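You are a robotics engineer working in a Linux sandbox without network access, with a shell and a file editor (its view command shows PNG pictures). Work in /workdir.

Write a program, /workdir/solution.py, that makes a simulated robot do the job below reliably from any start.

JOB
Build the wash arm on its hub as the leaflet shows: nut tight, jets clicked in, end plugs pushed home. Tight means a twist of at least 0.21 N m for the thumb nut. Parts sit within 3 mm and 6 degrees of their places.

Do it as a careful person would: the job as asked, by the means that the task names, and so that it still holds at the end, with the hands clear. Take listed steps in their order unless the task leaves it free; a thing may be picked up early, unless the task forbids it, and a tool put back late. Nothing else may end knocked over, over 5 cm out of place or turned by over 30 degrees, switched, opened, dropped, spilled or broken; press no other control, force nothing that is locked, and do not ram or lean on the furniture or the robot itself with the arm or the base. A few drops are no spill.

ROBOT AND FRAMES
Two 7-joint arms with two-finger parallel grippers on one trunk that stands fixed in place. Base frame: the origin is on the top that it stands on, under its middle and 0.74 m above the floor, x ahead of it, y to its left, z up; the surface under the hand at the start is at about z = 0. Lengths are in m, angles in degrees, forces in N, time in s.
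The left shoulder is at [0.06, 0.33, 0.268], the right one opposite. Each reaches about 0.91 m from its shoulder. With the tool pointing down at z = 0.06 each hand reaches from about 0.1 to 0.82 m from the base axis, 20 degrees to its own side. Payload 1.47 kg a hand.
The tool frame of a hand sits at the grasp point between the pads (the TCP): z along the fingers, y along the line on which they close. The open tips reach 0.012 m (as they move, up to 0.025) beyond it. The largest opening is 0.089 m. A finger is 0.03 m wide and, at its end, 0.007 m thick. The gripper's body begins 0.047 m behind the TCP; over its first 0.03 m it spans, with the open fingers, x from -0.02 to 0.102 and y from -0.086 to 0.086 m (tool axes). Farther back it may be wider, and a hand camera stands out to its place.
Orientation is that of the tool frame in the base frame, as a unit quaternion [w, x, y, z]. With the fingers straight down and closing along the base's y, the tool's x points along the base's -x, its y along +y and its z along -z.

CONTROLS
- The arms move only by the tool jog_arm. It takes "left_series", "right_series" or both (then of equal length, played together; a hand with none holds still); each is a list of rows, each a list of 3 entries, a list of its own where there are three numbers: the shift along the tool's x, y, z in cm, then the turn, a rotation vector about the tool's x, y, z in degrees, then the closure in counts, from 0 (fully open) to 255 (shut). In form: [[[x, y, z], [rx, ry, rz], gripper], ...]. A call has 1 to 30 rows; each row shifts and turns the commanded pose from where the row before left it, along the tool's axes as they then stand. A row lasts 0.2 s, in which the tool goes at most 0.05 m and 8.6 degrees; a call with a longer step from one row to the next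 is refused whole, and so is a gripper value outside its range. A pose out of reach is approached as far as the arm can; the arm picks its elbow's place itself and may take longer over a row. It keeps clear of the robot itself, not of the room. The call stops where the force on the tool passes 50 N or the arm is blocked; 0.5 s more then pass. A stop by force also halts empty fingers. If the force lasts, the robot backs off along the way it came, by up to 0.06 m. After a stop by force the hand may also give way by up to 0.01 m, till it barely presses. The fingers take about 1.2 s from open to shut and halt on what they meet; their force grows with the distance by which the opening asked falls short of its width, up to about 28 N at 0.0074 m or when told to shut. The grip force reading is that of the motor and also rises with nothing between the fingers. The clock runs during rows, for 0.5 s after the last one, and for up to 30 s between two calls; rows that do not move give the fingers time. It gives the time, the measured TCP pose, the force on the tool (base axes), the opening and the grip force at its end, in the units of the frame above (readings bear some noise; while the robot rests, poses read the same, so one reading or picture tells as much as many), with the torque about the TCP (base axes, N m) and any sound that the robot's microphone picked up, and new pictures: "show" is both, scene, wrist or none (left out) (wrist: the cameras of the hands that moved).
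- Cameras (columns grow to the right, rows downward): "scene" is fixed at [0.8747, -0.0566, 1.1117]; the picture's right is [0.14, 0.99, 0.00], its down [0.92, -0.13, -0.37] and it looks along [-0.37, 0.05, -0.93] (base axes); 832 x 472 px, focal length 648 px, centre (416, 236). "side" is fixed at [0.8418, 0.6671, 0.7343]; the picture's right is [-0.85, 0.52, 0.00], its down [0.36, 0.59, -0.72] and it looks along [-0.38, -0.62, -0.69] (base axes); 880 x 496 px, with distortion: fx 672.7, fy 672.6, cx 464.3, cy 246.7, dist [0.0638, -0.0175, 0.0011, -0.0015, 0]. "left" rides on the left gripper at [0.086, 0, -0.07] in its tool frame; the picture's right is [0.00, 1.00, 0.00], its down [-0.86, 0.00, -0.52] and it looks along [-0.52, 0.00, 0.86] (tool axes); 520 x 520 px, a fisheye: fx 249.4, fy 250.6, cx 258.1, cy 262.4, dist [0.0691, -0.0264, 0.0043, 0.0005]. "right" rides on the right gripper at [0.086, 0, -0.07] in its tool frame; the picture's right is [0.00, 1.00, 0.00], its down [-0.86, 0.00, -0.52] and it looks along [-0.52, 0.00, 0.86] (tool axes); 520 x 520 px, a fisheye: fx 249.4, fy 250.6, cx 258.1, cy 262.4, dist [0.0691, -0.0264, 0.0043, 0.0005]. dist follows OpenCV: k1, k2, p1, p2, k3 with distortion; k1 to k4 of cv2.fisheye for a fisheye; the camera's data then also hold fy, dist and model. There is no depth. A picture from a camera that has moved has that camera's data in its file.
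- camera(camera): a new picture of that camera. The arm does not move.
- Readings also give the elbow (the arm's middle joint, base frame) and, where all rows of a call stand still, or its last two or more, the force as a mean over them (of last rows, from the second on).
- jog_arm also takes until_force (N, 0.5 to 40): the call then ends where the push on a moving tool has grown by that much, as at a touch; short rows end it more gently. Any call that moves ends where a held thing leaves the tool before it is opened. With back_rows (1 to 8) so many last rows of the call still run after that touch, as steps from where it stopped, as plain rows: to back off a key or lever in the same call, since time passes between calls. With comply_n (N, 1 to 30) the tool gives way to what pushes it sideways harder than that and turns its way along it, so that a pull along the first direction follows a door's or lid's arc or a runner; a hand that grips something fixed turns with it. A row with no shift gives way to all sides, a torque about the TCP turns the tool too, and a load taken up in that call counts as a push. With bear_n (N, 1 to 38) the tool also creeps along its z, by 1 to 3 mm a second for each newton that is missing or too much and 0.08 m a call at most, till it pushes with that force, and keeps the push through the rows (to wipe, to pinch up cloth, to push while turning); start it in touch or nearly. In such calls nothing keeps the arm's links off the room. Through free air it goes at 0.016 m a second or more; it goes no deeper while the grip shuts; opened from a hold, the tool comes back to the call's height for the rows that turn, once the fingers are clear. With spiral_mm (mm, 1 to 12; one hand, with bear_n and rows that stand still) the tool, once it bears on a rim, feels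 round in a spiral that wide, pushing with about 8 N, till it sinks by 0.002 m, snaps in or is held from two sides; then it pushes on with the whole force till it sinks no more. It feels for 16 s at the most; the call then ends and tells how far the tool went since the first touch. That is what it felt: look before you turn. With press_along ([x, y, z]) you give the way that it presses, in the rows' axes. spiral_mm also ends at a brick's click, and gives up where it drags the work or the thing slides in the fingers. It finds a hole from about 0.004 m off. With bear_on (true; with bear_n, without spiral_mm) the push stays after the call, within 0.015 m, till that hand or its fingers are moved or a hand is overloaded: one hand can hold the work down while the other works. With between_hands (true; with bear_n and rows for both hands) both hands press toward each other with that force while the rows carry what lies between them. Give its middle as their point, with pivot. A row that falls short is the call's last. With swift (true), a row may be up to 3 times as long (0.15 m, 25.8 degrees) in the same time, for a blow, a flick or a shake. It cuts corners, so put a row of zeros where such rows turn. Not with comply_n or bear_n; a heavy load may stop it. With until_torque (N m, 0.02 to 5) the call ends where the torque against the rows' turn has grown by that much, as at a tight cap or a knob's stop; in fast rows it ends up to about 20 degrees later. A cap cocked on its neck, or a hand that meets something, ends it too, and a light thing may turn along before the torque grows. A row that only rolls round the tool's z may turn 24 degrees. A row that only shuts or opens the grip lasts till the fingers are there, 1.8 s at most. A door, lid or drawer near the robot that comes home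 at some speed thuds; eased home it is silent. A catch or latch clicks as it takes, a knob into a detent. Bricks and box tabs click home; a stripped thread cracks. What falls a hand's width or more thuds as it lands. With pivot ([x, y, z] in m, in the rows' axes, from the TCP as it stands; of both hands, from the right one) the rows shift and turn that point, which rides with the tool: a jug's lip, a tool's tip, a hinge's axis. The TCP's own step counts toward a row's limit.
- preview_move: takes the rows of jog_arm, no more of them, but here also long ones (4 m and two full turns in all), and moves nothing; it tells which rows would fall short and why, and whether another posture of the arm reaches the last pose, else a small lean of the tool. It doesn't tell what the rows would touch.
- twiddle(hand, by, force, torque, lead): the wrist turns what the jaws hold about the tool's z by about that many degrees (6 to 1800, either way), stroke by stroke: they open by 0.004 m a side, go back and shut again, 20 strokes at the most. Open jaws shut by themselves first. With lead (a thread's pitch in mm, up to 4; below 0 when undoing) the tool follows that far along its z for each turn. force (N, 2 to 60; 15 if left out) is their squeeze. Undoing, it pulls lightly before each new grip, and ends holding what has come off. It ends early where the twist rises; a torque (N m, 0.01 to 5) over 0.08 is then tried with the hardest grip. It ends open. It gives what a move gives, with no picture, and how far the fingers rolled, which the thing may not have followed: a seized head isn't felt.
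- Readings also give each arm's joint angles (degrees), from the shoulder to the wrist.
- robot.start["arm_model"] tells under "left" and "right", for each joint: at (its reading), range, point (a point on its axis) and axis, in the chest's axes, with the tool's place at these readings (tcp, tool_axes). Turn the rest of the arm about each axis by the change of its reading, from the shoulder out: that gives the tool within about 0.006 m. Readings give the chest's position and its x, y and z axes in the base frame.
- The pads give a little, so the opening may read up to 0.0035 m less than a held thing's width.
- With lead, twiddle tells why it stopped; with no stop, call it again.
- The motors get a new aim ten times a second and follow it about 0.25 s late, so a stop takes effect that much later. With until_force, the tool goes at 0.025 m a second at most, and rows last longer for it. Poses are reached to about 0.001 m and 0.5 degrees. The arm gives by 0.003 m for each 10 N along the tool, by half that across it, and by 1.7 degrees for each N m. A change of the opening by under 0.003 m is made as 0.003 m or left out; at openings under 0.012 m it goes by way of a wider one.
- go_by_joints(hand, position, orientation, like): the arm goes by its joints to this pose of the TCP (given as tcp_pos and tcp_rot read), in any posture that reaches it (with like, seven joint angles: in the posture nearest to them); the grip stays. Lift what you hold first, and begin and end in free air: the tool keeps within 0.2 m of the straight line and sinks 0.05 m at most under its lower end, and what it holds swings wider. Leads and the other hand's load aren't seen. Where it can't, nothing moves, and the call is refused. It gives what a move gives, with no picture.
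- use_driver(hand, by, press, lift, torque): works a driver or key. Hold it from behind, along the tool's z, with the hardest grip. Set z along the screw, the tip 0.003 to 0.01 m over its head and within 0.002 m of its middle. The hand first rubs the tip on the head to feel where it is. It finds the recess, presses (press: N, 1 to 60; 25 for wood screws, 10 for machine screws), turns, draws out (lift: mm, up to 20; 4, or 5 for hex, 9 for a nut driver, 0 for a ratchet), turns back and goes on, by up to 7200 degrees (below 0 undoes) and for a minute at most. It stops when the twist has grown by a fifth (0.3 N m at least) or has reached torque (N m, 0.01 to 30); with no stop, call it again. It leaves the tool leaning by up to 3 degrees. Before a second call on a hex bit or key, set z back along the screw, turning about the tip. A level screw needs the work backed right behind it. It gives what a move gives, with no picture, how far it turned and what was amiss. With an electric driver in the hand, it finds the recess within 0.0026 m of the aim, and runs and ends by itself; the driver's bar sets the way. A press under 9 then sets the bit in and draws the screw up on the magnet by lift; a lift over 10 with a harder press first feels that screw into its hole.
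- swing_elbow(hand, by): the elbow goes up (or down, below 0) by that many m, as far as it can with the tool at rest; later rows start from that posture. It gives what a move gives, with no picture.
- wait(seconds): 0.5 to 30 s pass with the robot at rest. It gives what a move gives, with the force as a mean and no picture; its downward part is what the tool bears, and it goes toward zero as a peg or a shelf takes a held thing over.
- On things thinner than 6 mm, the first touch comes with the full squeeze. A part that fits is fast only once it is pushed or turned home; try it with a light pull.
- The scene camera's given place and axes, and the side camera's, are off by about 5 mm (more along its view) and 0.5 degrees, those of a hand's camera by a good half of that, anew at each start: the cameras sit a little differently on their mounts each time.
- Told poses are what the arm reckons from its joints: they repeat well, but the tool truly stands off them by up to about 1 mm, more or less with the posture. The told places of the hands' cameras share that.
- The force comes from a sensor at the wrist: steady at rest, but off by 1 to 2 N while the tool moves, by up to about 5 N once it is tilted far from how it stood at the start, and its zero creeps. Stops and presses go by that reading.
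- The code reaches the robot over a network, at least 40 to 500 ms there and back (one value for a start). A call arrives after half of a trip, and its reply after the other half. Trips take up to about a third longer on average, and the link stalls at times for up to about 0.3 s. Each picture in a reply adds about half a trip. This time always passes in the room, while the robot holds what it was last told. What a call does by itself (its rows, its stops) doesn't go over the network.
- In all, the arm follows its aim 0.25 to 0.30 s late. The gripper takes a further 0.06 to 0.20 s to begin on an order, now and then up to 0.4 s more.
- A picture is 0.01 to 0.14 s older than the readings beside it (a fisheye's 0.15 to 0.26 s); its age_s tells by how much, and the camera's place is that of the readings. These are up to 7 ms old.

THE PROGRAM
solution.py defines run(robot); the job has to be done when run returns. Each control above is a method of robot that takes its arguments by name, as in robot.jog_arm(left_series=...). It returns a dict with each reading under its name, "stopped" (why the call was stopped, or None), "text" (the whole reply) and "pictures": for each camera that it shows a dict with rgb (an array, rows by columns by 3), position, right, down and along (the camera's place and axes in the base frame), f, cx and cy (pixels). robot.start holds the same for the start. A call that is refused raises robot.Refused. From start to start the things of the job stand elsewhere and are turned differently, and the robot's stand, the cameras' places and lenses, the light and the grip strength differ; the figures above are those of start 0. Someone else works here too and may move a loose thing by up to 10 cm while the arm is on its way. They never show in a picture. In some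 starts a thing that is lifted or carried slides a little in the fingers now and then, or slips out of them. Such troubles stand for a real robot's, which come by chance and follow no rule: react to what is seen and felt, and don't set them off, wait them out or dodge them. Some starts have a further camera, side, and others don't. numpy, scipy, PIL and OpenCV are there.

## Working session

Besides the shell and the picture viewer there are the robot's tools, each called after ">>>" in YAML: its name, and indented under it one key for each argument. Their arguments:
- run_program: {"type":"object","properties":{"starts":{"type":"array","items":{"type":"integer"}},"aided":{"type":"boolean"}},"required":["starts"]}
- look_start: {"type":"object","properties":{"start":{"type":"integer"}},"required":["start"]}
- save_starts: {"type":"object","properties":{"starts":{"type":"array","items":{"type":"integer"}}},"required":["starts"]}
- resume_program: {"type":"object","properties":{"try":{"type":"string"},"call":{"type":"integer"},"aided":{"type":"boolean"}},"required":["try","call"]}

Start 0 reads:
clock: 0.0
left_tcp_pos: [0.3571, 0.2941, 0.3759]
left_tcp_rot: [0.0, 0.0, 1.0, 0.0]
left_force: [0.0, 0.0, 0.0]
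left_ft_torque: [0.0, 0.0, 0.0]
left_grip_width: 0.0888
left_finger_force: 0.0
left_joint angles: [81.1, -54.8, -39.2, 120.0, -32.3, 105.2, -133.4]
left_elbow: [0.0589, 0.5491, 0.4703]
right_tcp_pos: [0.3875, -0.0552, 0.2937]
right_tcp_rot: [0.0, 0.0, 1.0, 0.0]
right_force: [0.0, 0.0, 0.0]
right_ft_torque: [0.0, 0.0, 0.0]
right_grip_width: 0.0888
right_finger_force: 0.0
right_joint angles: [35.4, -9.9, 4.3, 116.8, 0.7, 73.2, -140.7]
right_elbow: [0.0589, -0.3261, 0.5657]
chest position: [-0.0002, -0.0001, 0.2681]
chest axes: [[1.0, 0.0, 0.0], [0.0, 1.0, 0.0], [0.0, 0.0, 1.0]]
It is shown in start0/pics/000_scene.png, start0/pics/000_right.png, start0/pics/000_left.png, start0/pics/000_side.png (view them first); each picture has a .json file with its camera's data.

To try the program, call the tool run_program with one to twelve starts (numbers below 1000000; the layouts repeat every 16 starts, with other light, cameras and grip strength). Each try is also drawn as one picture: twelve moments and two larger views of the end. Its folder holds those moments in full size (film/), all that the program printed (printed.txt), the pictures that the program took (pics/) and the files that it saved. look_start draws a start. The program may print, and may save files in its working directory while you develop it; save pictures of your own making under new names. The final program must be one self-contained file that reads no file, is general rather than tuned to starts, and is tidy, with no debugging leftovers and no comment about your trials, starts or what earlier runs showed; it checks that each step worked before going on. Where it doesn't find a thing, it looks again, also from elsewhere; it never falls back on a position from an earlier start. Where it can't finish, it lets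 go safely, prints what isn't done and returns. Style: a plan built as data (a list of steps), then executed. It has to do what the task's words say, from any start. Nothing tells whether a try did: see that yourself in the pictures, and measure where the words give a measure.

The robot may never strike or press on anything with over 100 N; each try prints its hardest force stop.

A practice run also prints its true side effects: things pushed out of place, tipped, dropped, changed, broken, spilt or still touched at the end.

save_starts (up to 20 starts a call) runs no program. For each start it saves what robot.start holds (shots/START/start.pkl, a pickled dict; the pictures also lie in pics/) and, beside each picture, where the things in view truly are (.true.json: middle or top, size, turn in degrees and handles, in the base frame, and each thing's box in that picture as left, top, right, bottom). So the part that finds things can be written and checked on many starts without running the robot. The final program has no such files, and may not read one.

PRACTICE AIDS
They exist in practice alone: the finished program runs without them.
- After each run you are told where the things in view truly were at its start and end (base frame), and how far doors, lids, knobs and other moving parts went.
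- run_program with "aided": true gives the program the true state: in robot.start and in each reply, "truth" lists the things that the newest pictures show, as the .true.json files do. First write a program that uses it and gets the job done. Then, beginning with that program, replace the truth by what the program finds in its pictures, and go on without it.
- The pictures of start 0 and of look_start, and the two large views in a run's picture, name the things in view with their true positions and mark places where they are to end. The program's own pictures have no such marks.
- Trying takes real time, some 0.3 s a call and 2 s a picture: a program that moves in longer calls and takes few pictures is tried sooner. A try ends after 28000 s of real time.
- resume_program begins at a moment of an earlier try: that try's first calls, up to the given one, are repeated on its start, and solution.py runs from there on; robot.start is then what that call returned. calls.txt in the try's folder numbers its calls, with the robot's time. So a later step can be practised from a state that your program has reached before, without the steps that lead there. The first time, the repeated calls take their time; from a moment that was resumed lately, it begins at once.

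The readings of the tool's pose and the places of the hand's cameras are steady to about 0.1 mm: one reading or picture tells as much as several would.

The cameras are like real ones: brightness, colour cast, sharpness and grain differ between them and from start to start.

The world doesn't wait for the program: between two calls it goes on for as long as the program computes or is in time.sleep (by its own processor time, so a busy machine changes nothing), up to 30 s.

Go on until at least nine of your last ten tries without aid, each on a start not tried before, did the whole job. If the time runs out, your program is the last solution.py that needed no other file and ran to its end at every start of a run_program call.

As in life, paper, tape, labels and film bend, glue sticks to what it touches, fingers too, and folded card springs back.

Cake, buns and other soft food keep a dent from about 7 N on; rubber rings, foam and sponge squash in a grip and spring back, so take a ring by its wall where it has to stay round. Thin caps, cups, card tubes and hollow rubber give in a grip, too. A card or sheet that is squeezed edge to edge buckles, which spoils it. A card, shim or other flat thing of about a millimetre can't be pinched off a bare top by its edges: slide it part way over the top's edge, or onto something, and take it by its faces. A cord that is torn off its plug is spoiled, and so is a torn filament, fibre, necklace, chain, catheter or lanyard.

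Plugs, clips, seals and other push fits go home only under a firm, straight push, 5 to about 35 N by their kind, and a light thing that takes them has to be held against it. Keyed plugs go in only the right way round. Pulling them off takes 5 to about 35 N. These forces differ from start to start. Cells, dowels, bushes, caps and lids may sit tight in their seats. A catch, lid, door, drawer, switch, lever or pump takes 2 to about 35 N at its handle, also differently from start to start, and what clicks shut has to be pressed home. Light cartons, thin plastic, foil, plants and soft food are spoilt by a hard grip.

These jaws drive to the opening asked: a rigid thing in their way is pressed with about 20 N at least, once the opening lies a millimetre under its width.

```bash
cd /workdir && ls -laR . | head -50 && cat start0/pics/*.json; nproc; free -g; python3 -c "import cv2, scipy, numpy; print(cv2.__version__, scipy.__version__, numpy.__version__)"; python3 --version
```

```text
.:
total 16
drwxr-xr-x  4 agent agent 4096 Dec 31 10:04 .
drwxr-xr-x 22 root  root  4096 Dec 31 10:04 ..
drwxr-xr-x  2 agent agent 4096 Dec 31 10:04 pics
drwxr-xr-x  3 agent agent 4096 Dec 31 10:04 start0

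./pics:
total 8
drwxr-xr-x 2 agent agent 4096 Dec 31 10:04 .
drwxr-xr-x 4 agent agent 4096 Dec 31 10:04 ..

./start0:
total 12
drwxr-xr-x 3 agent agent 4096 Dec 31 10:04 .
drwxr-xr-x 4 agent agent 4096 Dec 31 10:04 ..
drwxr-xr-x 2 agent agent 4096 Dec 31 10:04 pics

./start0/pics:
total 1976
drwxr-xr-x 2 agent agent   4096 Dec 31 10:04 .
drwxr-xr-x 3 agent agent   4096 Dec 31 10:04 ..
-rw-r--r-- 1 agent agent    271 Jan  1  1970 000_left.json
-rw-r--r-- 1 agent agent 378507 Jan  1  1970 000_left.png
-rw-r--r-- 1 agent agent    273 Jan  1  1970 000_right.json
-rw-r--r-- 1 agent agent 333678 Jan  1  1970 000_right.png
-rw-r--r-- 1 agent agent    198 Jan  1  1970 000_scene.json
-rw-r--r-- 1 agent agent 533151 Jan  1  1970 000_scene.png
-rw-r--r-- 1 agent agent    276 Jan  1  1970 000_side.json
-rw-r--r-- 1 agent agent 741480 Jan  1  1970 000_side.png
{"position": [0.2711, 0.2953, 0.4463], "right": [-0.0003, 1.0, -0.0008], "down": [0.8566, 0.0008, 0.516], "along": [0.516, -0.0005, -0.8566], "f": 249.4, "cx": 258.1, "cy": 262.4, "fy": 250.6, "dist": [0.0691, -0.0264, 0.0043, 0.0005], "model": "fisheye", "age_s": 0.183}{"position": [0.3002, -0.055, 0.3631], "right": [-0.0009, 1.0, -0.0008], "down": [0.8562, 0.0012, 0.5166], "along": [0.5166, -0.0003, -0.8562], "f": 249.4, "cx": 258.1, "cy": 262.4, "fy": 250.6, "dist": [0.0691, -0.0264, 0.0043, 0.0005], "model": "fisheye", "age_s": 0.206}{"position": [0.8747, -0.0566, 1.1117], "right": [0.1433, 0.9897, 0.0], "down": [0.9176, -0.1328, -0.3747], "along": [-0.3708, 0.0537, -0.9272], "f": 648.4, "cx": 416.0, "cy": 236.0, "age_s": 0.127}{"position": [0.8418, 0.6671, 0.7343], "right": [-0.8522, 0.5233, 0.0], "down": [0.3617, 0.589, -0.7227], "along": [-0.3782, -0.6158, -0.6912], "f": 672.7, "cx": 464.3, "cy": 246.7, "fy": 672.6, "dist":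 [0.0638, -0.0175, 0.0011, -0.0015, 0], "model": "radial", "age_s": 0.102}2
               total        used        free      shared  buff/cache   available
Mem:               3           0           3           0           0           3
Swap:              0           0           0
4.12.0 1.16.1 2.3.5
Python 3.13.15
```

View /workdir/start0/pics/000_scene.png

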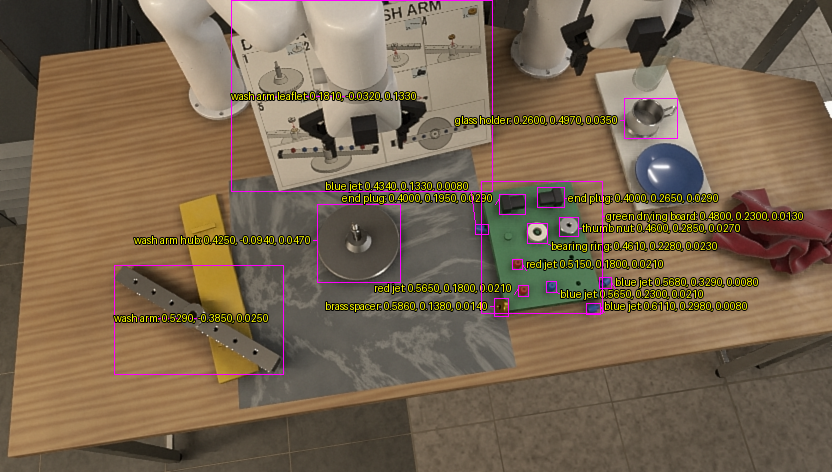

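View /workdir/start0/pics/000_right.png

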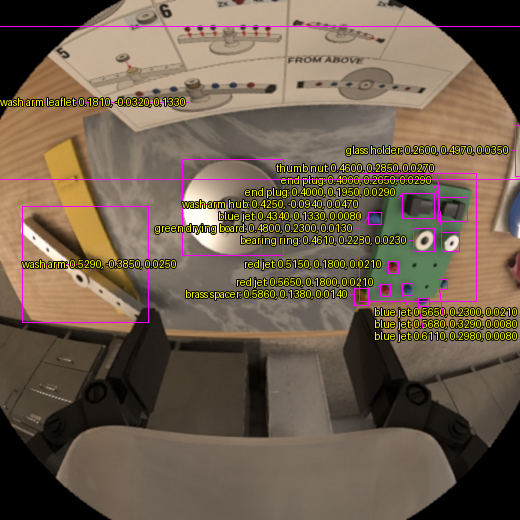

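View /workdir/start0/pics/000_left.png

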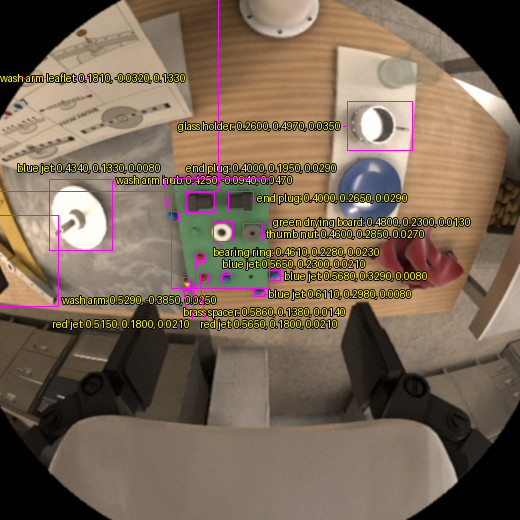

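View /workdir/start0/pics/000_side.png

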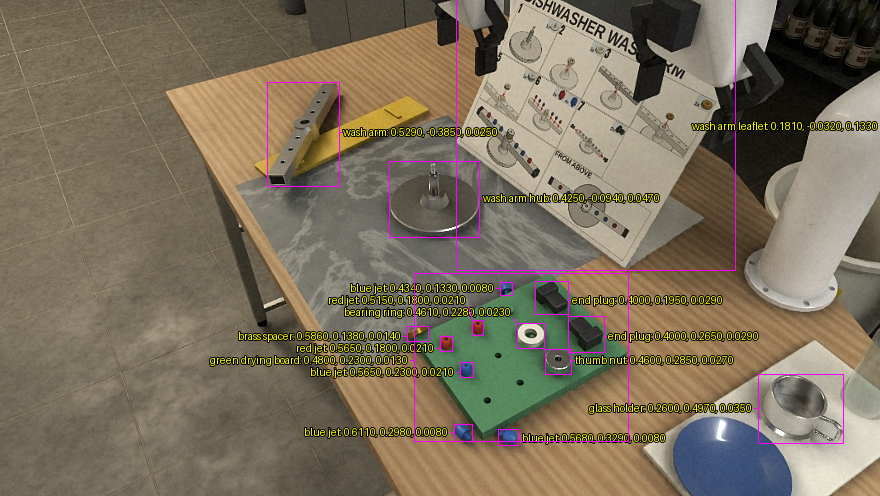

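>>> save_starts:
  starts: [0,1,2,3,4,5,6,7,8,9,10,11,12,13,14,15,16,17,18,19]

```text
shots/0: start.pkl, pics/000_scene.true.json, pics/000_right.true.json, pics/000_left.true.json, pics/000_side.true.json
shots/1: start.pkl, pics/000_scene.true.json, pics/000_right.true.json, pics/000_left.true.json, pics/000_side.true.json
shots/2: start.pkl, pics/000_scene.true.json, pics/000_right.true.json, pics/000_left.true.json, pics/000_side.true.json
shots/3: start.pkl, pics/000_scene.true.json, pics/000_right.true.json, pics/000_left.true.json, pics/000_side.true.json
shots/4: start.pkl, pics/000_scene.true.json, pics/000_right.true.json, pics/000_left.true.json, pics/000_side.true.json
shots/5: start.pkl, pics/000_scene.true.json, pics/000_right.true.json, pics/000_left.true.json, pics/000_side.true.json
shots/6: start.pkl, pics/000_scene.true.json, pics/000_right.true.json, pics/000_left.true.json, pics/000_side.true.json
shots/7: start.pkl, pics/000_scene.true.json, pics/000_right.true.json, pics/000_left.true.json, pics/000_side.true.json
shots/8: start.pkl, pics/000_scene.true.json, pics/000_right.true.json, pics/000_left.true.json, pics/000_side.true.json
shots/9: start.pkl, pics/000_scene.true.json, pics/000_right.true.json, pics/000_left.true.json, pics/000_side.true.json
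shots/10: start.pkl, pics/000_scene.true.json, pics/000_right.true.json, pics/000_left.true.json, pics/000_side.true.json
shots/11: start.pkl, pics/000_scene.true.json, pics/000_right.true.json, pics/000_left.true.json, pics/000_side.true.json
shots/12: start.pkl, pics/000_scene.true.json, pics/000_right.true.json, pics/000_left.true.json, pics/000_side.true.json
shots/13: start.pkl, pics/000_scene.true.json, pics/000_right.true.json, pics/000_left.true.json, pics/000_side.true.json
shots/14: start.pkl, pics/000_scene.true.json, pics/000_right.true.json, pics/000_left.true.json, pics/000_side.true.json
shots/15: start.pkl, pics/000_scene.true.json, pics/000_right.true.json, pics/000_left.true.json, pics/000_side.true.json
shots/16: start.pkl, pics/000_scene.true.json, pics/000_right.true.json, pics/000_left.true.json, pics/000_side.true.json
shots/17: start.pkl, pics/000_scene.true.json, pics/000_right.true.json, pics/000_left.true.json, pics/000_side.true.json
shots/18: start.pkl, pics/000_scene.true.json, pics/000_right.true.json, pics/000_left.true.json, pics/000_side.true.json
shots/19: start.pkl, pics/000_scene.true.json, pics/000_right.true.json, pics/000_left.true.json, pics/000_side.true.json
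```

```bash
cd /workdir && ls shots/0 shots/0/pics && cat shots/0/pics/000_scene.true.json && python3 -c "
import pickle
d=pickle.load(open('shots/0/start.pkl','rb'))
for k,v in d.items():
    if k=='pictures':
        for c,p in v.items(): print(c,{a:(b if a!='rgb' else b.shape) for a,b in p.items()})
    else: print(k,':',v)
"
```

```text
shots/0:
pics
start.pkl

shots/0/pics:
000_left.json
000_left.png
000_left.true.json
000_right.json
000_right.png
000_right.true.json
000_scene.json
000_scene.png
000_scene.true.json
000_side.json
000_side.png
000_side.true.json
{"time_s": 0.0, "things": [{"name": "wash arm hub", "centre": [0.425, -0.094, 0.047], "size": [0.15, 0.15, 0.093], "yaw": 121.0, "tilt": 0, "foot_top_z": [0.0, 0.093], "box": [317, 204, 400, 282]}, {"name": "bearing ring", "centre": [0.461, 0.228, 0.023], "size": [0.036, 0.036, 0.009], "yaw": -36.0, "tilt": 0, "foot_top_z": [0.018, 0.027], "box": [527, 223, 547, 243]}, {"name": "wash arm", "centre": [0.529, -0.385, 0.025], "size": [0.34, 0.042, 0.032], "yaw": 52.0, "tilt": 7, "foot_top_z": [-0.005, 0.056], "box": [114, 265, 283, 374]}, {"name": "end plug", "centre": [0.4, 0.195, 0.029], "size": [0.042, 0.03, 0.022], "yaw": -90.0, "tilt": 0, "foot_top_z": [0.018, 0.04], "box": [499, 194, 525, 214]}, {"name": "end plug", "centre": [0.4, 0.265, 0.029], "size": [0.042, 0.03, 0.022], "yaw": 90.0, "tilt": 0, "foot_top_z": [0.018, 0.04], "box": [537, 187, 564, 207]}, {"name": "brass spacer", "centre": [0.586, 0.138, 0.014], "size": [0.03, 0.03, 0.008], "yaw": -51.0, "tilt": 61, "foot_top_z": [-0.005, 0.033], "box": [494, 298, 508, 316]}, {"name": "blue jet", "centre": [0.565, 0.23, 0.021], "size": [0.016, 0.016, 0.022], "yaw": 90.0, "tilt": 0, "foot_top_z": [0.01, 0.032], "box": [546, 281, 556, 292]}, {"name": "blue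 jet", "centre": [0.434, 0.133, 0.008], "size": [0.016, 0.016, 0.022], "yaw": -117.0, "tilt": 90, "foot_top_z": [0.0, 0.016], "box": [475, 224, 488, 234]}, {"name": "red jet", "centre": [0.565, 0.18, 0.021], "size": [0.016, 0.016, 0.022], "yaw": 90.0, "tilt": 0, "foot_top_z": [0.01, 0.032], "box": [518, 285, 528, 296]}, {"name": "blue jet", "centre": [0.568, 0.329, 0.008], "size": [0.016, 0.016, 0.022], "yaw": 121.0, "tilt": 90, "foot_top_z": [0.0, 0.016], "box": [599, 277, 611, 288]}, {"name": "blue jet", "centre": [0.611, 0.298, 0.008], "size": [0.016, 0.016, 0.022], "yaw": -80.0, "tilt": 90, "foot_top_z": [0.0, 0.016], "box": [586, 303, 600, 314]}, {"name": "red jet", "centre": [0.515, 0.18, 0.021], "size": [0.016, 0.016, 0.022], "yaw": 90.0, "tilt": 0, "foot_top_z": [0.01, 0.032], "box": [512, 259, 522, 269]}, {"name": "thumb nut", "centre": [0.46, 0.285, 0.027], "size": [0.032, 0.032, 0.017], "yaw": 90.0, "tilt": 0, "foot_top_z": [0.018, 0.035], "box": [559, 217, 578, 236]}, {"name": "wash arm leaflet", "centre": [0.181, -0.032, 0.133], "size": [0.42, 0.193, 0.265], "yaw": 96.0, "tilt": 0, "foot_top_z": [0.0, 0.265], "box": [231, 0, 492, 191]}, {"name": "green drying board", "centre": [0.48, 0.23, 0.013], "size": [0.17, 0.23, 0.025], "yaw": 90.0, "tilt": 0, "foot_top_z": [0.0, 0.025], "box": [481, 181, 602, 313]}, {"name": "glass holder", "centre": [0.26, 0.497, 0.035], "size": [0.092, 0.068, 0.05], "yaw": 90.0, "tilt": 0, "foot_top_z": [0.01, 0.06], "box": [624, 98, 677, 138]}]}stopped : None
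text : clock: 0.0
left_tcp_pos: [0.3571, 0.2941, 0.3759]
left_tcp_rot: [0.0, 0.0, 1.0, 0.0]
left_force: [0.0, 0.0, 0.0]
left_ft_torque: [0.0, 0.0, 0.0]
left_grip_width: 0.0888
left_finger_force: 0.0
left_joint angles: [81.1, -54.8, -39.2, 120.0, -32.3, 105.2, -133.4]
left_elbow: [0.0589, 0.5491, 0.4703]
right_tcp_pos: [0.3875, -0.0552, 0.2937]
right_tcp_rot: [0.0, 0.0, 1.0, 0.0]
right_force: [0.0, 0.0, 0.0]
right_ft_torque: [0.0, 0.0, 0.0]
right_grip_width: 0.0888
right_finger_force: 0.0
right_joint angles: [35.4, -9.9, 4.3, 116.8, 0.7, 73.2, -140.7]
right_elbow: [0.0589, -0.3261, 0.5657]
chest position: [-0.0002, -0.0001, 0.2681]
chest axes: [[1.0, 0.0, 0.0], [0.0, 1.0, 0.0], [0.0, 0.0, 1.0]]
clock : 0.0
left_tcp_pos : [0.3571, 0.2941, 0.3759]
left_tcp_rot : [0.0, 0.0, 1.0, 0.0]
left_force : [0.0, 0.0, 0.0]
left_ft_torque : [0.0, 0.0, 0.0]
left_grip_width : 0.0888
left_finger_force : 0.0
left_joint angles : [81.1, -54.8, -39.2, 120.0, -32.3, 105.2, -133.4]
left_elbow : [0.0589, 0.5491, 0.4703]
right_tcp_pos : [0.3875, -0.0552, 0.2937]
right_tcp_rot : [0.0, 0.0, 1.0, 0.0]
right_force : [0.0, 0.0, 0.0]
right_ft_torque : [0.0, 0.0, 0.0]
right_grip_width : 0.0888
right_finger_force : 0.0
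right_joint angles : [35.4, -9.9, 4.3, 116.8, 0.7, 73.2, -140.7]
right_elbow : [0.0589, -0.3261, 0.5657]
chest position : [-0.0002, -0.0001, 0.2681]
chest axes : [[1.0, 0.0, 0.0], [0.0, 1.0, 0.0], [0.0, 0.0, 1.0]]
scene {'position': array([ 0.8747, -0.0566,  1.1117]), 'right': array([0.1433, 0.9897, 0.    ]), 'down': array([ 0.9176, -0.1328, -0.3747]), 'along': array([-0.3708,  0.0537, -0.9272]), 'f': 648.4, 'cx': 416.0, 'cy': 236.0, 'age_s': 0.127, 'rgb': (472, 832, 3)}
right {'position': array([ 0.3002, -0.055 ,  0.3631]), 'right': array([-9.e-04,  1.e+00, -8.e-04]), 'down': array([0.8562, 0.0012, 0.5166]), 'along': array([ 5.166e-01, -3.000e-04, -8.562e-01]), 'f': 249.4, 'cx': 258.1, 'cy': 262.4, 'fy': 250.6, 'dist': array([ 0.0691, -0.0264,  0.0043,  0.0005]), 'model': 'fisheye', 'age_s': 0.206, 'rgb': (520, 520, 3)}
left {'position': array([0.2711, 0.2953, 0.4463]), 'right': array([-3.e-04,  1.e+00, -8.e-04]), 'down': array([8.566e-01, 8.000e-04, 5.160e-01]), 'along': array([ 5.160e-01, -5.000e-04, -8.566e-01]), 'f': 249.4, 'cx': 258.1, 'cy': 262.4, 'fy': 250.6, 'dist': array([ 0.0691, -0.0264,  0.0043,  0.0005]), 'model': 'fisheye', 'age_s': 0.183, 'rgb': (520, 520, 3)}
side {'position': array([0.8418, 0.6671, 0.7343]), 'right': array([-0.8522,  0.5233,  0.    ]), 'down': array([ 0.3617,  0.589 , -0.7227]), 'along': array([-0.3782, -0.6158, -0.6912]), 'f': 672.7, 'cx': 464.3, 'cy': 246.7, 'fy': 672.6, 'dist': array([ 0.0638, -0.0175,  0.0011, -0.0015,  0.    ]), 'model': 'radial', 'age_s': 0.102, 'rgb': (496, 880, 3)}
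arm_model : {'left': {'at': [81.11, -54.84, -39.18, 119.97, -32.32, 105.15, -133.43], 'range': [[-175.0, 175.0], [-116.0, 118.0], [-175.0, 175.0], [-3.0, 181.0], [-175.0, 175.0], [-95.0, 178.0], [-175.0, 175.0]], 'point': [[0.06, 0.33, 0.0], [0.06, 0.33, 0.0], [0.023, 0.5667, 0.1688], [0.0594, 0.5486, 0.202], [0.305, 0.3495, 0.3547], [0.305, 0.3495, 0.3547], [0.3572, 0.2943, 0.2577]], 'axis': [[0.0, 0.0, -1.0], [0.988, 0.1546, 0.0], [0.1264, -0.8077, -0.5759], [0.7096, 0.4793, -0.5164], [-0.6636, 0.701, -0.2613], [0.7263, 0.6874, -0.0004], [0.0003, 0.0002, 1.0]], 'slides': [False, False, False, False, False, False, False], 'tcp': [0.3571, 0.2942, 0.1079], 'tool_axes': [[-1.0, 0.0001, 0.0003], [0.0001, 1.0, -0.0002], [-0.0003, -0.0002, -1.0]]}, 'right': {'at': [35.39, -9.94, 4.27, 116.76, 0.74, 73.16, -140.65], 'range': [[-175.0, 175.0], [-116.0, 118.0], [-175.0, 175.0], [-3.0, 181.0], [-175.0, 175.0], [-95.0, 178.0], [-175.0, 175.0]], 'point': [[0.06, -0.33, 0.0], [0.06, -0.33, 0.0], [0.0188, -0.3593, 0.2886], [0.0586, -0.3262, 0.2977], [0.3287, -0.1033, 0.2726], [0.3287, -0.1033, 0.2726], [0.3874, -0.0551, 0.1756]], 'axis': [[0.0, 0.0, 1.0], [-0.5791, 0.8153, 0.0], [-0.1407, -0.0999, 0.985], [-0.6373, 0.7705, -0.0128], [0.7399, 0.6071, -0.2898], [-0.6344, 0.773, -0.0005], [0.0002, -0.0004, -1.0]], 'slides': [False, False, False, False, False, False, False], 'tcp': [0.3875, -0.0552, 0.0258], 'tool_axes': [[-1.0, -0.0005, -0.0002], [-0.0005, 1.0, -0.0004], [0.0002, -0.0004, -1.0]]}}
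```

```bash
cd /workdir && mkdir -p tmp && python3 -c "
import cv2,numpy as np
for g in range(4):
    ims=[cv2.imread(f'shots/{i}/pics/000_scene.png') for i in range(4*g,4*g+4)]
    print([i.shape for i in ims])
    ims=[cv2.resize(i,(832,472)) for i in ims]
    cv2.imwrite(f'tmp/scene{g}.png',np.vstack([np.hstack(ims[:2]),np.hstack(ims[2:])]))
"
```

```text
[(472, 832, 3), (472, 832, 3), (472, 832, 3), (472, 832, 3)]
[(472, 832, 3), (472, 832, 3), (472, 832, 3), (472, 832, 3)]
[(472, 832, 3), (472, 832, 3), (472, 832, 3), (472, 832, 3)]
[(472, 832, 3), (472, 832, 3), (472, 832, 3), (472, 832, 3)]
```

View /workdir/tmp/scene0.png

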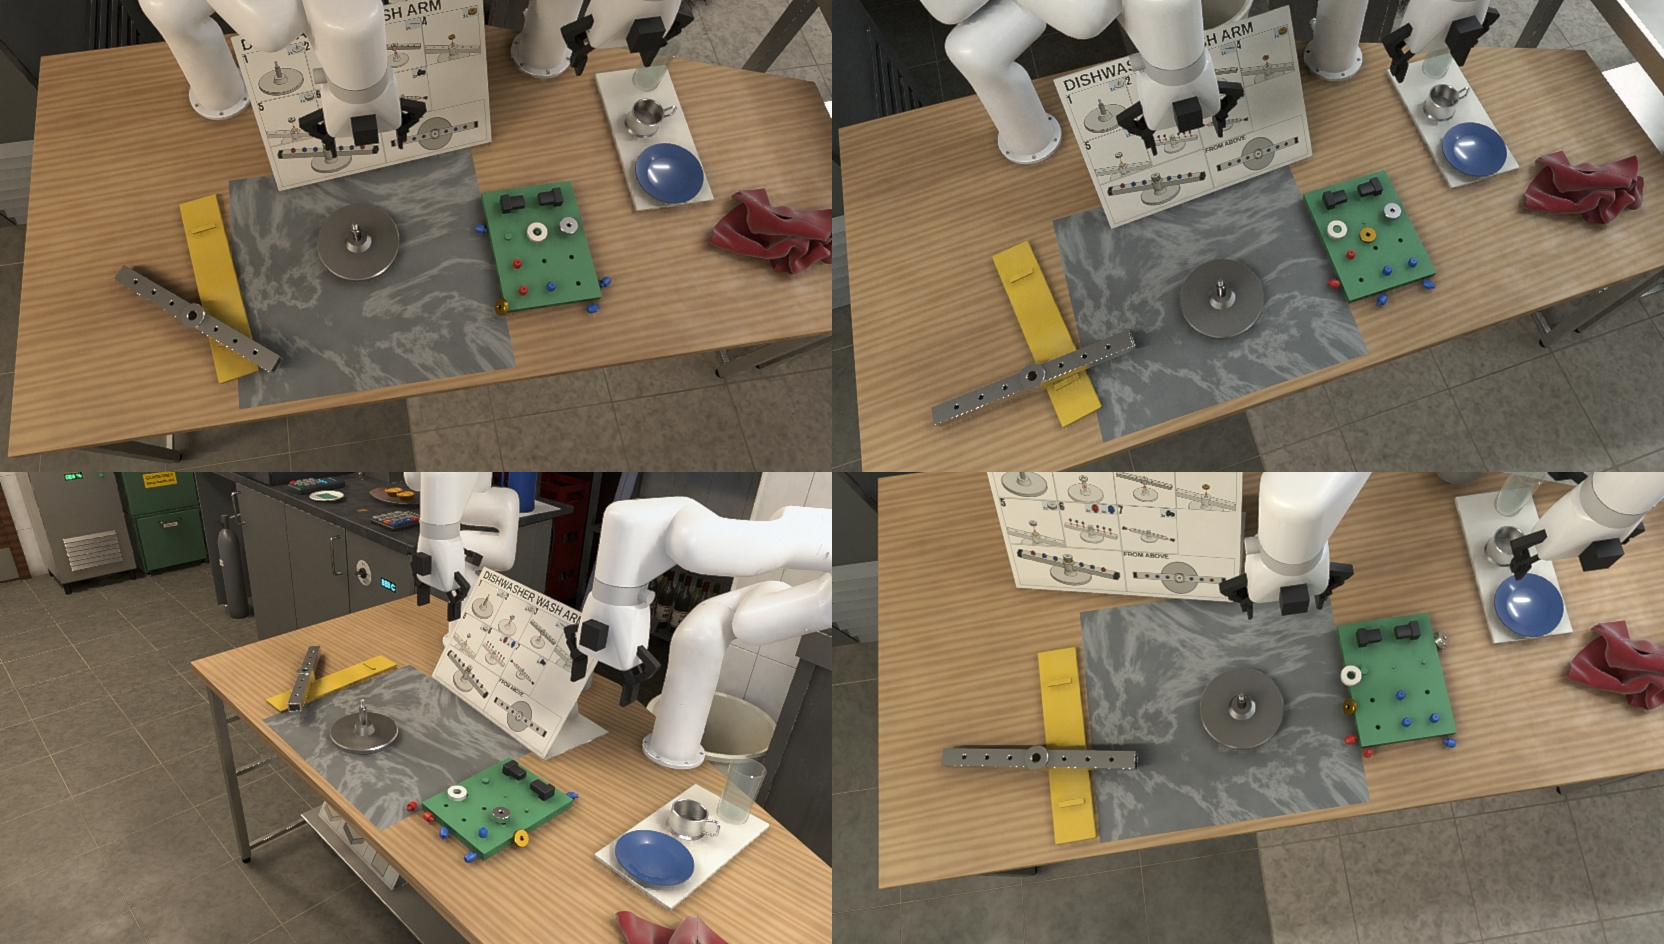

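View /workdir/tmp/scene1.png

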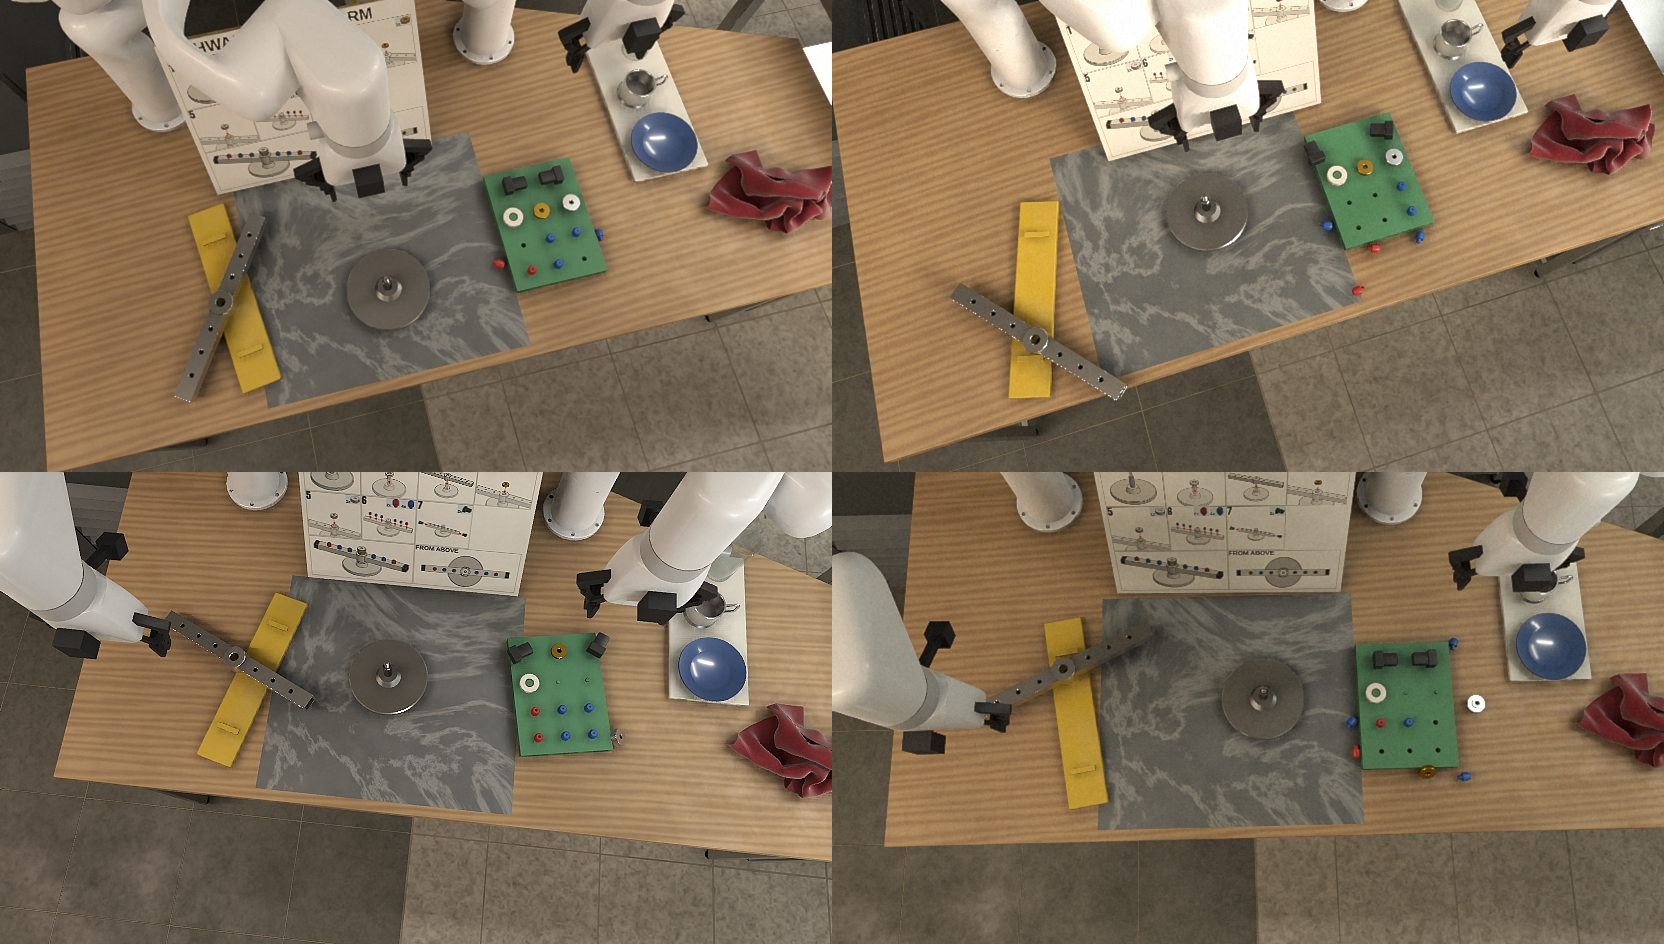

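View /workdir/tmp/scene2.png

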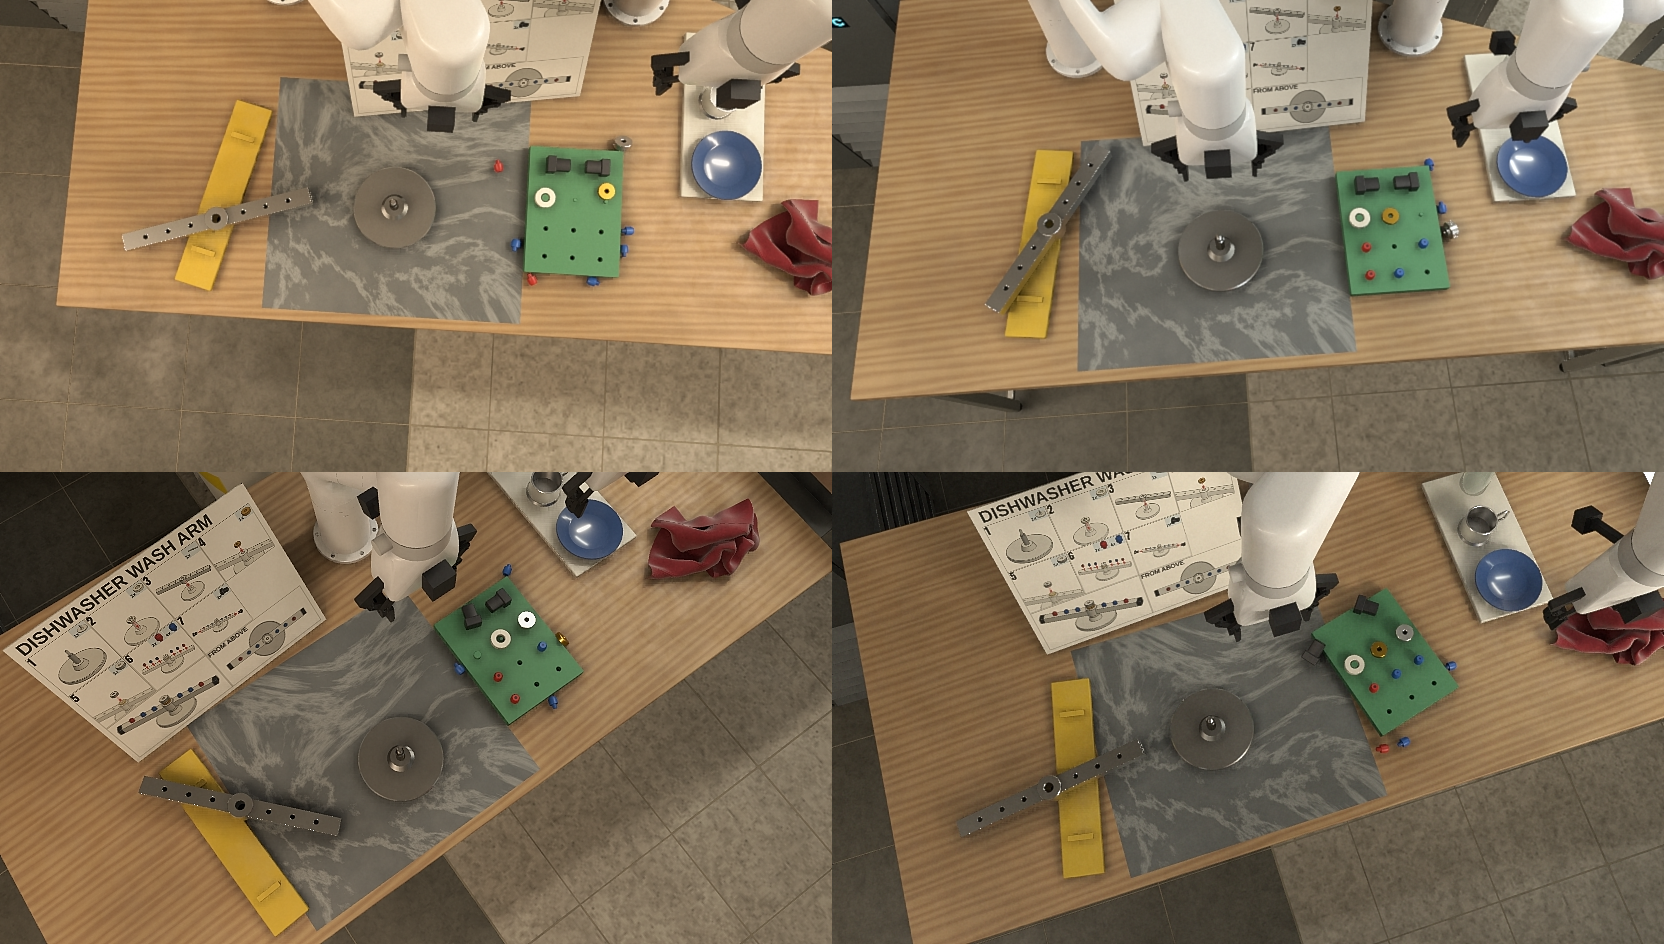

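View /workdir/tmp/scene3.png

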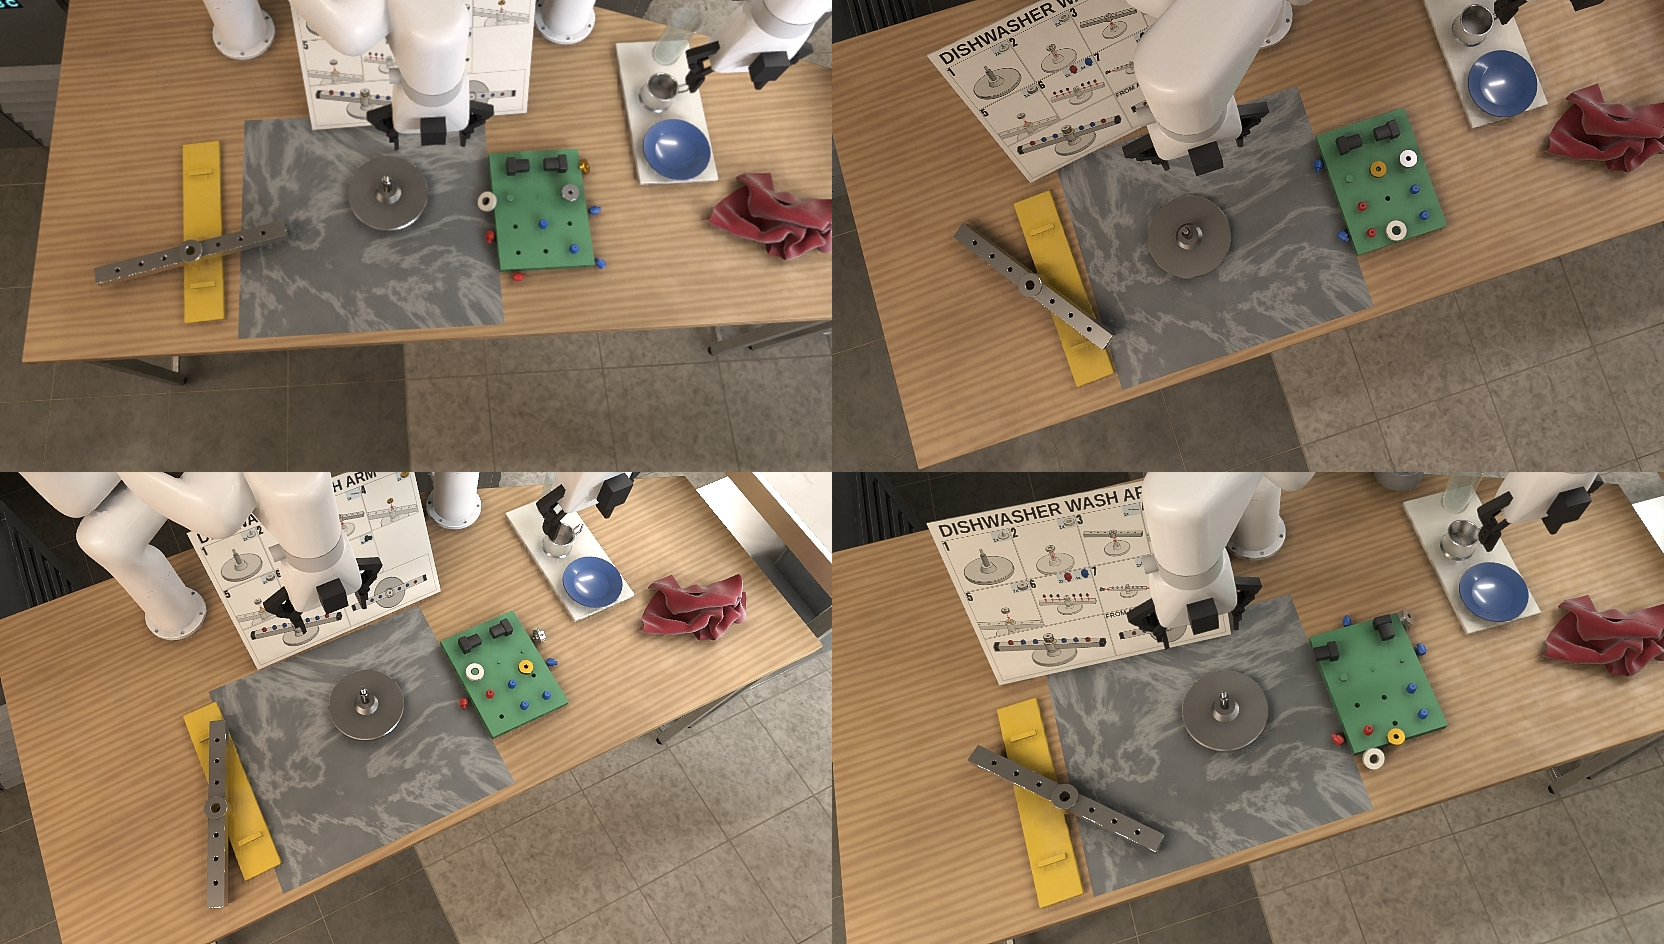

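```bash
cd /workdir && cat > tmp/tab.py <<'E'
import json,glob,pickle,sys
for s in range(20):
    seen={}
    for f in sorted(glob.glob(f'shots/{s}/pics/*.true.json')):
        for t in json.load(open(f))['things']:
            seen[(t['name'],tuple(t['centre']))]=t
    d=pickle.load(open(f'shots/{s}/start.pkl','rb'))
    print('==',s,'L',d['left_tcp_pos'],d['left_tcp_rot'],'R',d['right_tcp_pos'],d['right_tcp_rot'],d['chest position'],list(d['pictures']), d['pictures']['scene']['position'])
    o=[]
    for (n,c),t in sorted(seen.items()):
        if 'jet' in n and t['tilt']==0 and abs(c[2]-.021)<.001: continue
        if n=='glass holder': continue
        o.append(f"{n.replace('wash arm ','').replace('green drying ','')}({c[0]*1000:.0f},{c[1]*1000:.0f},{c[2]*1000:.0f}) y{t['yaw']:.0f} t{t['tilt']}")
    print('   '+'; '.join(o))
E
python3 tmp/tab.py
```

```text
== 0 L [0.3571, 0.2941, 0.3759] [0.0, 0.0, 1.0, 0.0] R [0.3875, -0.0552, 0.2937] [0.0, 0.0, 1.0, 0.0] [-0.0002, -0.0001, 0.2681] ['scene', 'right', 'left', 'side'] [ 0.8747 -0.0566  1.1117]
   bearing ring(461,228,23) y-36 t0; blue jet(434,133,8) y-117 t90; blue jet(568,329,8) y121 t90; blue jet(611,298,8) y-80 t90; brass spacer(586,138,14) y-51 t61; end plug(400,195,29) y-90 t0; end plug(400,265,29) y90 t0; board(480,230,13) y90 t0; thumb nut(460,285,27) y90 t0; wash arm(529,-385,25) y52 t7; hub(425,-94,47) y121 t0; leaflet(181,-32,133) y96 t0
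== 1 L [0.3951, 0.2975, 0.3641] [0.001, 0.003, 1.0, 0.001] R [0.3851, -0.0696, 0.3379] [0.001, -0.001, 1.0, -0.001] [0.0, 0.0001, 0.268] ['scene', 'right', 'left', 'side'] [ 0.9225 -0.1603  1.1108]
   bearing ring(460,175,23) y90 t0; blue jet(610,296,8) y-128 t90; blue jet(611,201,8) y116 t90; blue saucer(380,500,18) y90 t0; brass spacer(488,225,22) y6 t0; end plug(400,195,29) y-90 t0; end plug(400,265,29) y90 t0; board(480,230,13) y90 t0; red jet(552,132,8) y59 t90; thumb nut(460,285,27) y90 t0; wash arm(558,-404,26) y-87 t5; hub(515,-67,47) y101 t0; leaflet(203,-20,133) y95 t0
== 2 L [0.398, 0.3567, 0.2971] [-0.001, -0.002, 1.0, 0.0] R [0.3866, -0.0636, 0.2864] [0.0, 0.001, 1.0, -0.001] [-0.0, 0.0001, 0.2681] ['scene', 'right', 'left', 'side'] [1.1823 0.8685 0.8084]
   bearing ring(529,170,23) y-67 t0; blue jet(348,300,8) y-37 t90; blue jet(608,225,8) y46 t90; blue jet(611,299,8) y-4 t90; blue saucer(380,500,18) y90 t0; brass spacer(516,324,14) y-150 t49; end plug(400,195,29) y-90 t0; end plug(400,265,29) y90 t0; board(480,230,13) y90 t0; red jet(604,178,8) y-84 t90; red jet(611,134,8) y-74 t90; thumb nut(512,270,27) y169 t0; wash arm(527,-401,25) y52 t6; hub(539,-129,47) y-32 t0; leaflet(184,-17,133) y84 t0
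== 3 L [0.3869, -0.0607, 0.3255] [0.0, 0.001, 1.0, 0.0] R [0.3819, -0.4319, 0.3085] [0.0, 0.001, 1.0, 0.0] [-0.0001, 0.0, 0.268] ['scene', 'right', 'left', 'side'] [ 0.7452 -0.5348  1.1199]
   bearing ring(416,-300,23) y-156 t0; blue jet(559,-150,8) y66 t90; blue saucer(330,50,18) y90 t0; brass spacer(471,-312,15) y-76 t59; end plug(350,-255,29) y-90 t0; end plug(350,-185,29) y90 t0; board(430,-220,13) y90 t0; red jet(527,-319,8) y-76 t90; red jet(556,-295,11) y-77 t180; thumb nut(370,-122,13) y73 t42; wash arm(485,-861,25) y80 t5; hub(442,-502,47) y78 t0
== 4 L [0.3515, 0.3946, 0.3441] [0.001, 0.001, 1.0, 0.001] R [0.4626, 0.023, 0.3402] [0.001, 0.001, 1.0, 0.001] [-0.0, -0.0001, 0.2681] ['scene', 'right', 'left', 'side'] [0.7938 0.0087 1.0909]
   bearing ring(460,275,23) y90 t0; blue jet(526,424,8) y-179 t90; brass spacer(460,330,22) y90 t0; end plug(400,295,29) y-90 t0; end plug(400,365,29) y90 t0; board(480,330,13) y90 t0; red jet(535,227,8) y50 t90; thumb nut(460,385,27) y90 t0; wash arm(498,-268,26) y149 t0; hub(535,21,47) y169 t0; leaflet(183,-44,133) y90 t0
== 5 L [0.4533, 0.4525, 0.3012] [0.0, 0.001, 1.0, 0.0] R [0.4614, -0.0393, 0.346] [-0.001, 0.002, 1.0, 0.0] [-0.0001, -0.0001, 0.268] ['scene', 'right', 'left', 'side'] [ 0.8371 -0.1233  1.1331]
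   bearing ring(460,175,23) y90 t0; blue jet(540,127,8) y59 t90; blue jet(613,281,8) y144 t90; blue saucer(380,500,18) y90 t0; brass spacer(460,230,22) y90 t0; end plug(401,284,28) y69 t8; end plug(407,147,29) y6 t0; red jet(606,194,8) y71 t90; red jet(671,143,8) y5 t90; thumb nut(460,285,27) y90 t0; wash arm(595,-410,26) y-137 t0; hub(451,-71,47) y14 t0; white serving board(285,500,5) y90 t0
== 6 L [0.4337, 0.3295, 0.357] [0.001, 0.001, 1.0, 0.001] R [0.5498, -0.3305, 0.3565] [0.001, 0.001, 1.0, 0.0] [-0.0001, -0.0, 0.2681] ['scene', 'right', 'left', 'side'] [0.7972 0.0814 1.1056]
   bearing ring(444,258,23) y100 t0; blue saucer(380,600,18) y90 t0; brass spacer(374,311,22) y-143 t0; end plug(355,385,29) y-25 t0; end plug(386,238,29) y-59 t0; board(455,316,13) y100 t0; thumb nut(529,428,12) y-8 t41; wash arm(457,-294,26) y-116 t5; hub(454,-7,47) y95 t0; yellow drying board(481,-263,8) y75 t0
== 7 L [0.3652, 0.3897, 0.3221] [-0.001, 0.0, 1.0, 0.0] R [0.5495, -0.33, 0.3224] [0.001, 0.0, 1.0, 0.0] [0.0, 0.0, 0.268] ['scene', 'right', 'left', 'side'] [0.7085 0.0398 1.1509]
   bearing ring(460,275,23) y90 t0; blue jet(368,427,8) y73 t90; blue jet(511,229,8) y143 t90; blue jet(612,425,8) y6 t90; blue saucer(380,600,18) y90 t0; brass spacer(603,359,14) y141 t55; end plug(400,295,29) y-90 t0; end plug(400,365,29) y90 t0; board(480,330,13) y90 t0; red jet(563,236,8) y-4 t90; thumb nut(481,458,9) y-131 t180; wash arm(406,-283,26) y116 t0; hub(462,73,47) y-141 t0; yellow drying board(476,-269,8) y99 t0
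== 8 L [0.3559, 0.2956, 0.3803] [0.0, 0.001, 1.0, 0.0] R [0.3906, -0.0302, 0.3255] [0.001, -0.003, 1.0, -0.001] [0.0001, 0.0001, 0.268] ['scene', 'right', 'left', 'side'] [ 0.6371 -0.052   1.1741]
   bearing ring(460,175,23) y90 t0; blue jet(509,330,8) y94 t90; blue jet(546,325,8) y-176 t90; blue jet(548,128,8) y173 t90; blue jet(606,272,8) y-105 t90; brass spacer(441,285,22) y98 t0; end plug(400,195,29) y-90 t0; end plug(400,265,29) y90 t0; board(480,230,13) y90 t0; red jet(404,89,8) y102 t90; red jet(607,160,8) y30 t90; thumb nut(351,315,12) y42 t38; wash arm(536,-409,26) y-72 t0; hub(493,-96,47) y93 t0; leaflet(200,11,133) y99 t0
== 9 L [0.4341, 0.3301, 0.2722] [0.001, 0.0, 1.0, -0.001] R [0.4582, -0.0614, 0.2723] [0.0, 0.0, 1.0, 0.0] [0.0, 0.0, 0.2679] ['scene', 'right', 'left', 'side'] [ 0.8507 -0.0477  1.1043]
   bearing ring(460,175,23) y90 t0; blue jet(360,320,8) y102 t90; blue jet(445,328,8) y0 t90; blue saucer(380,500,18) y90 t0; brass spacer(460,230,22) y90 t0; end plug(400,195,29) y-90 t0; end plug(400,265,29) y90 t0; board(480,230,13) y90 t0; thumb nut(491,333,15) y-162 t90; wash arm(438,-368,26) y-33 t0; hub(496,-73,47) y-5 t0; leaflet(175,-2,133) y93 t0
== 10 L [0.3849, -0.0745, 0.3368] [0.001, 0.0, 1.0, 0.0] R [0.3685, -0.381, 0.3567] [0.001, 0.0, 1.0, 0.0] [0.0, -0.0, 0.268] ['scene', 'right', 'left', 'side'] [ 0.6653 -0.5951  1.123 ]
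   bearing ring(410,-223,23) y167 t0; blue jet(302,-122,8) y-146 t90; blue jet(408,-314,8) y1 t90; blue jet(558,-214,8) y160 t90; blue saucer(330,50,18) y90 t0; brass spacer(473,-127,14) y54 t58; end plug(344,-242,29) y-18 t0; end plug(350,-185,29) y90 t0; board(430,-220,13) y90 t0; thumb nut(410,-165,27) y90 t0; wash arm(398,-766,25) y43 t7; hub(484,-496,47) y92 t0
== 11 L [0.4909, -0.0288, 0.3116] [0.0, 0.0, 1.0, 0.0] R [0.3842, -0.4565, 0.338] [0.0, 0.0, 1.0, 0.0] [0.0001, 0.0, 0.2679] ['scene', 'right', 'left', 'side'] [ 0.6825 -0.5903  1.1542]Traceback (most recent call last):
  File "/workdir/tmp/tab.py", line 13, in <module>
    o.append(f"{n.replace('wash arm ','').replace('green drying ','')}({c[0]*1000:.0f},{c[1]*1000:.0f},{c[2]*1000:.0f}) y{t['yaw']:.0f} t{t['tilt']}")
                                                                                                                          ~^^^^^^^
KeyError: 'yaw'
```

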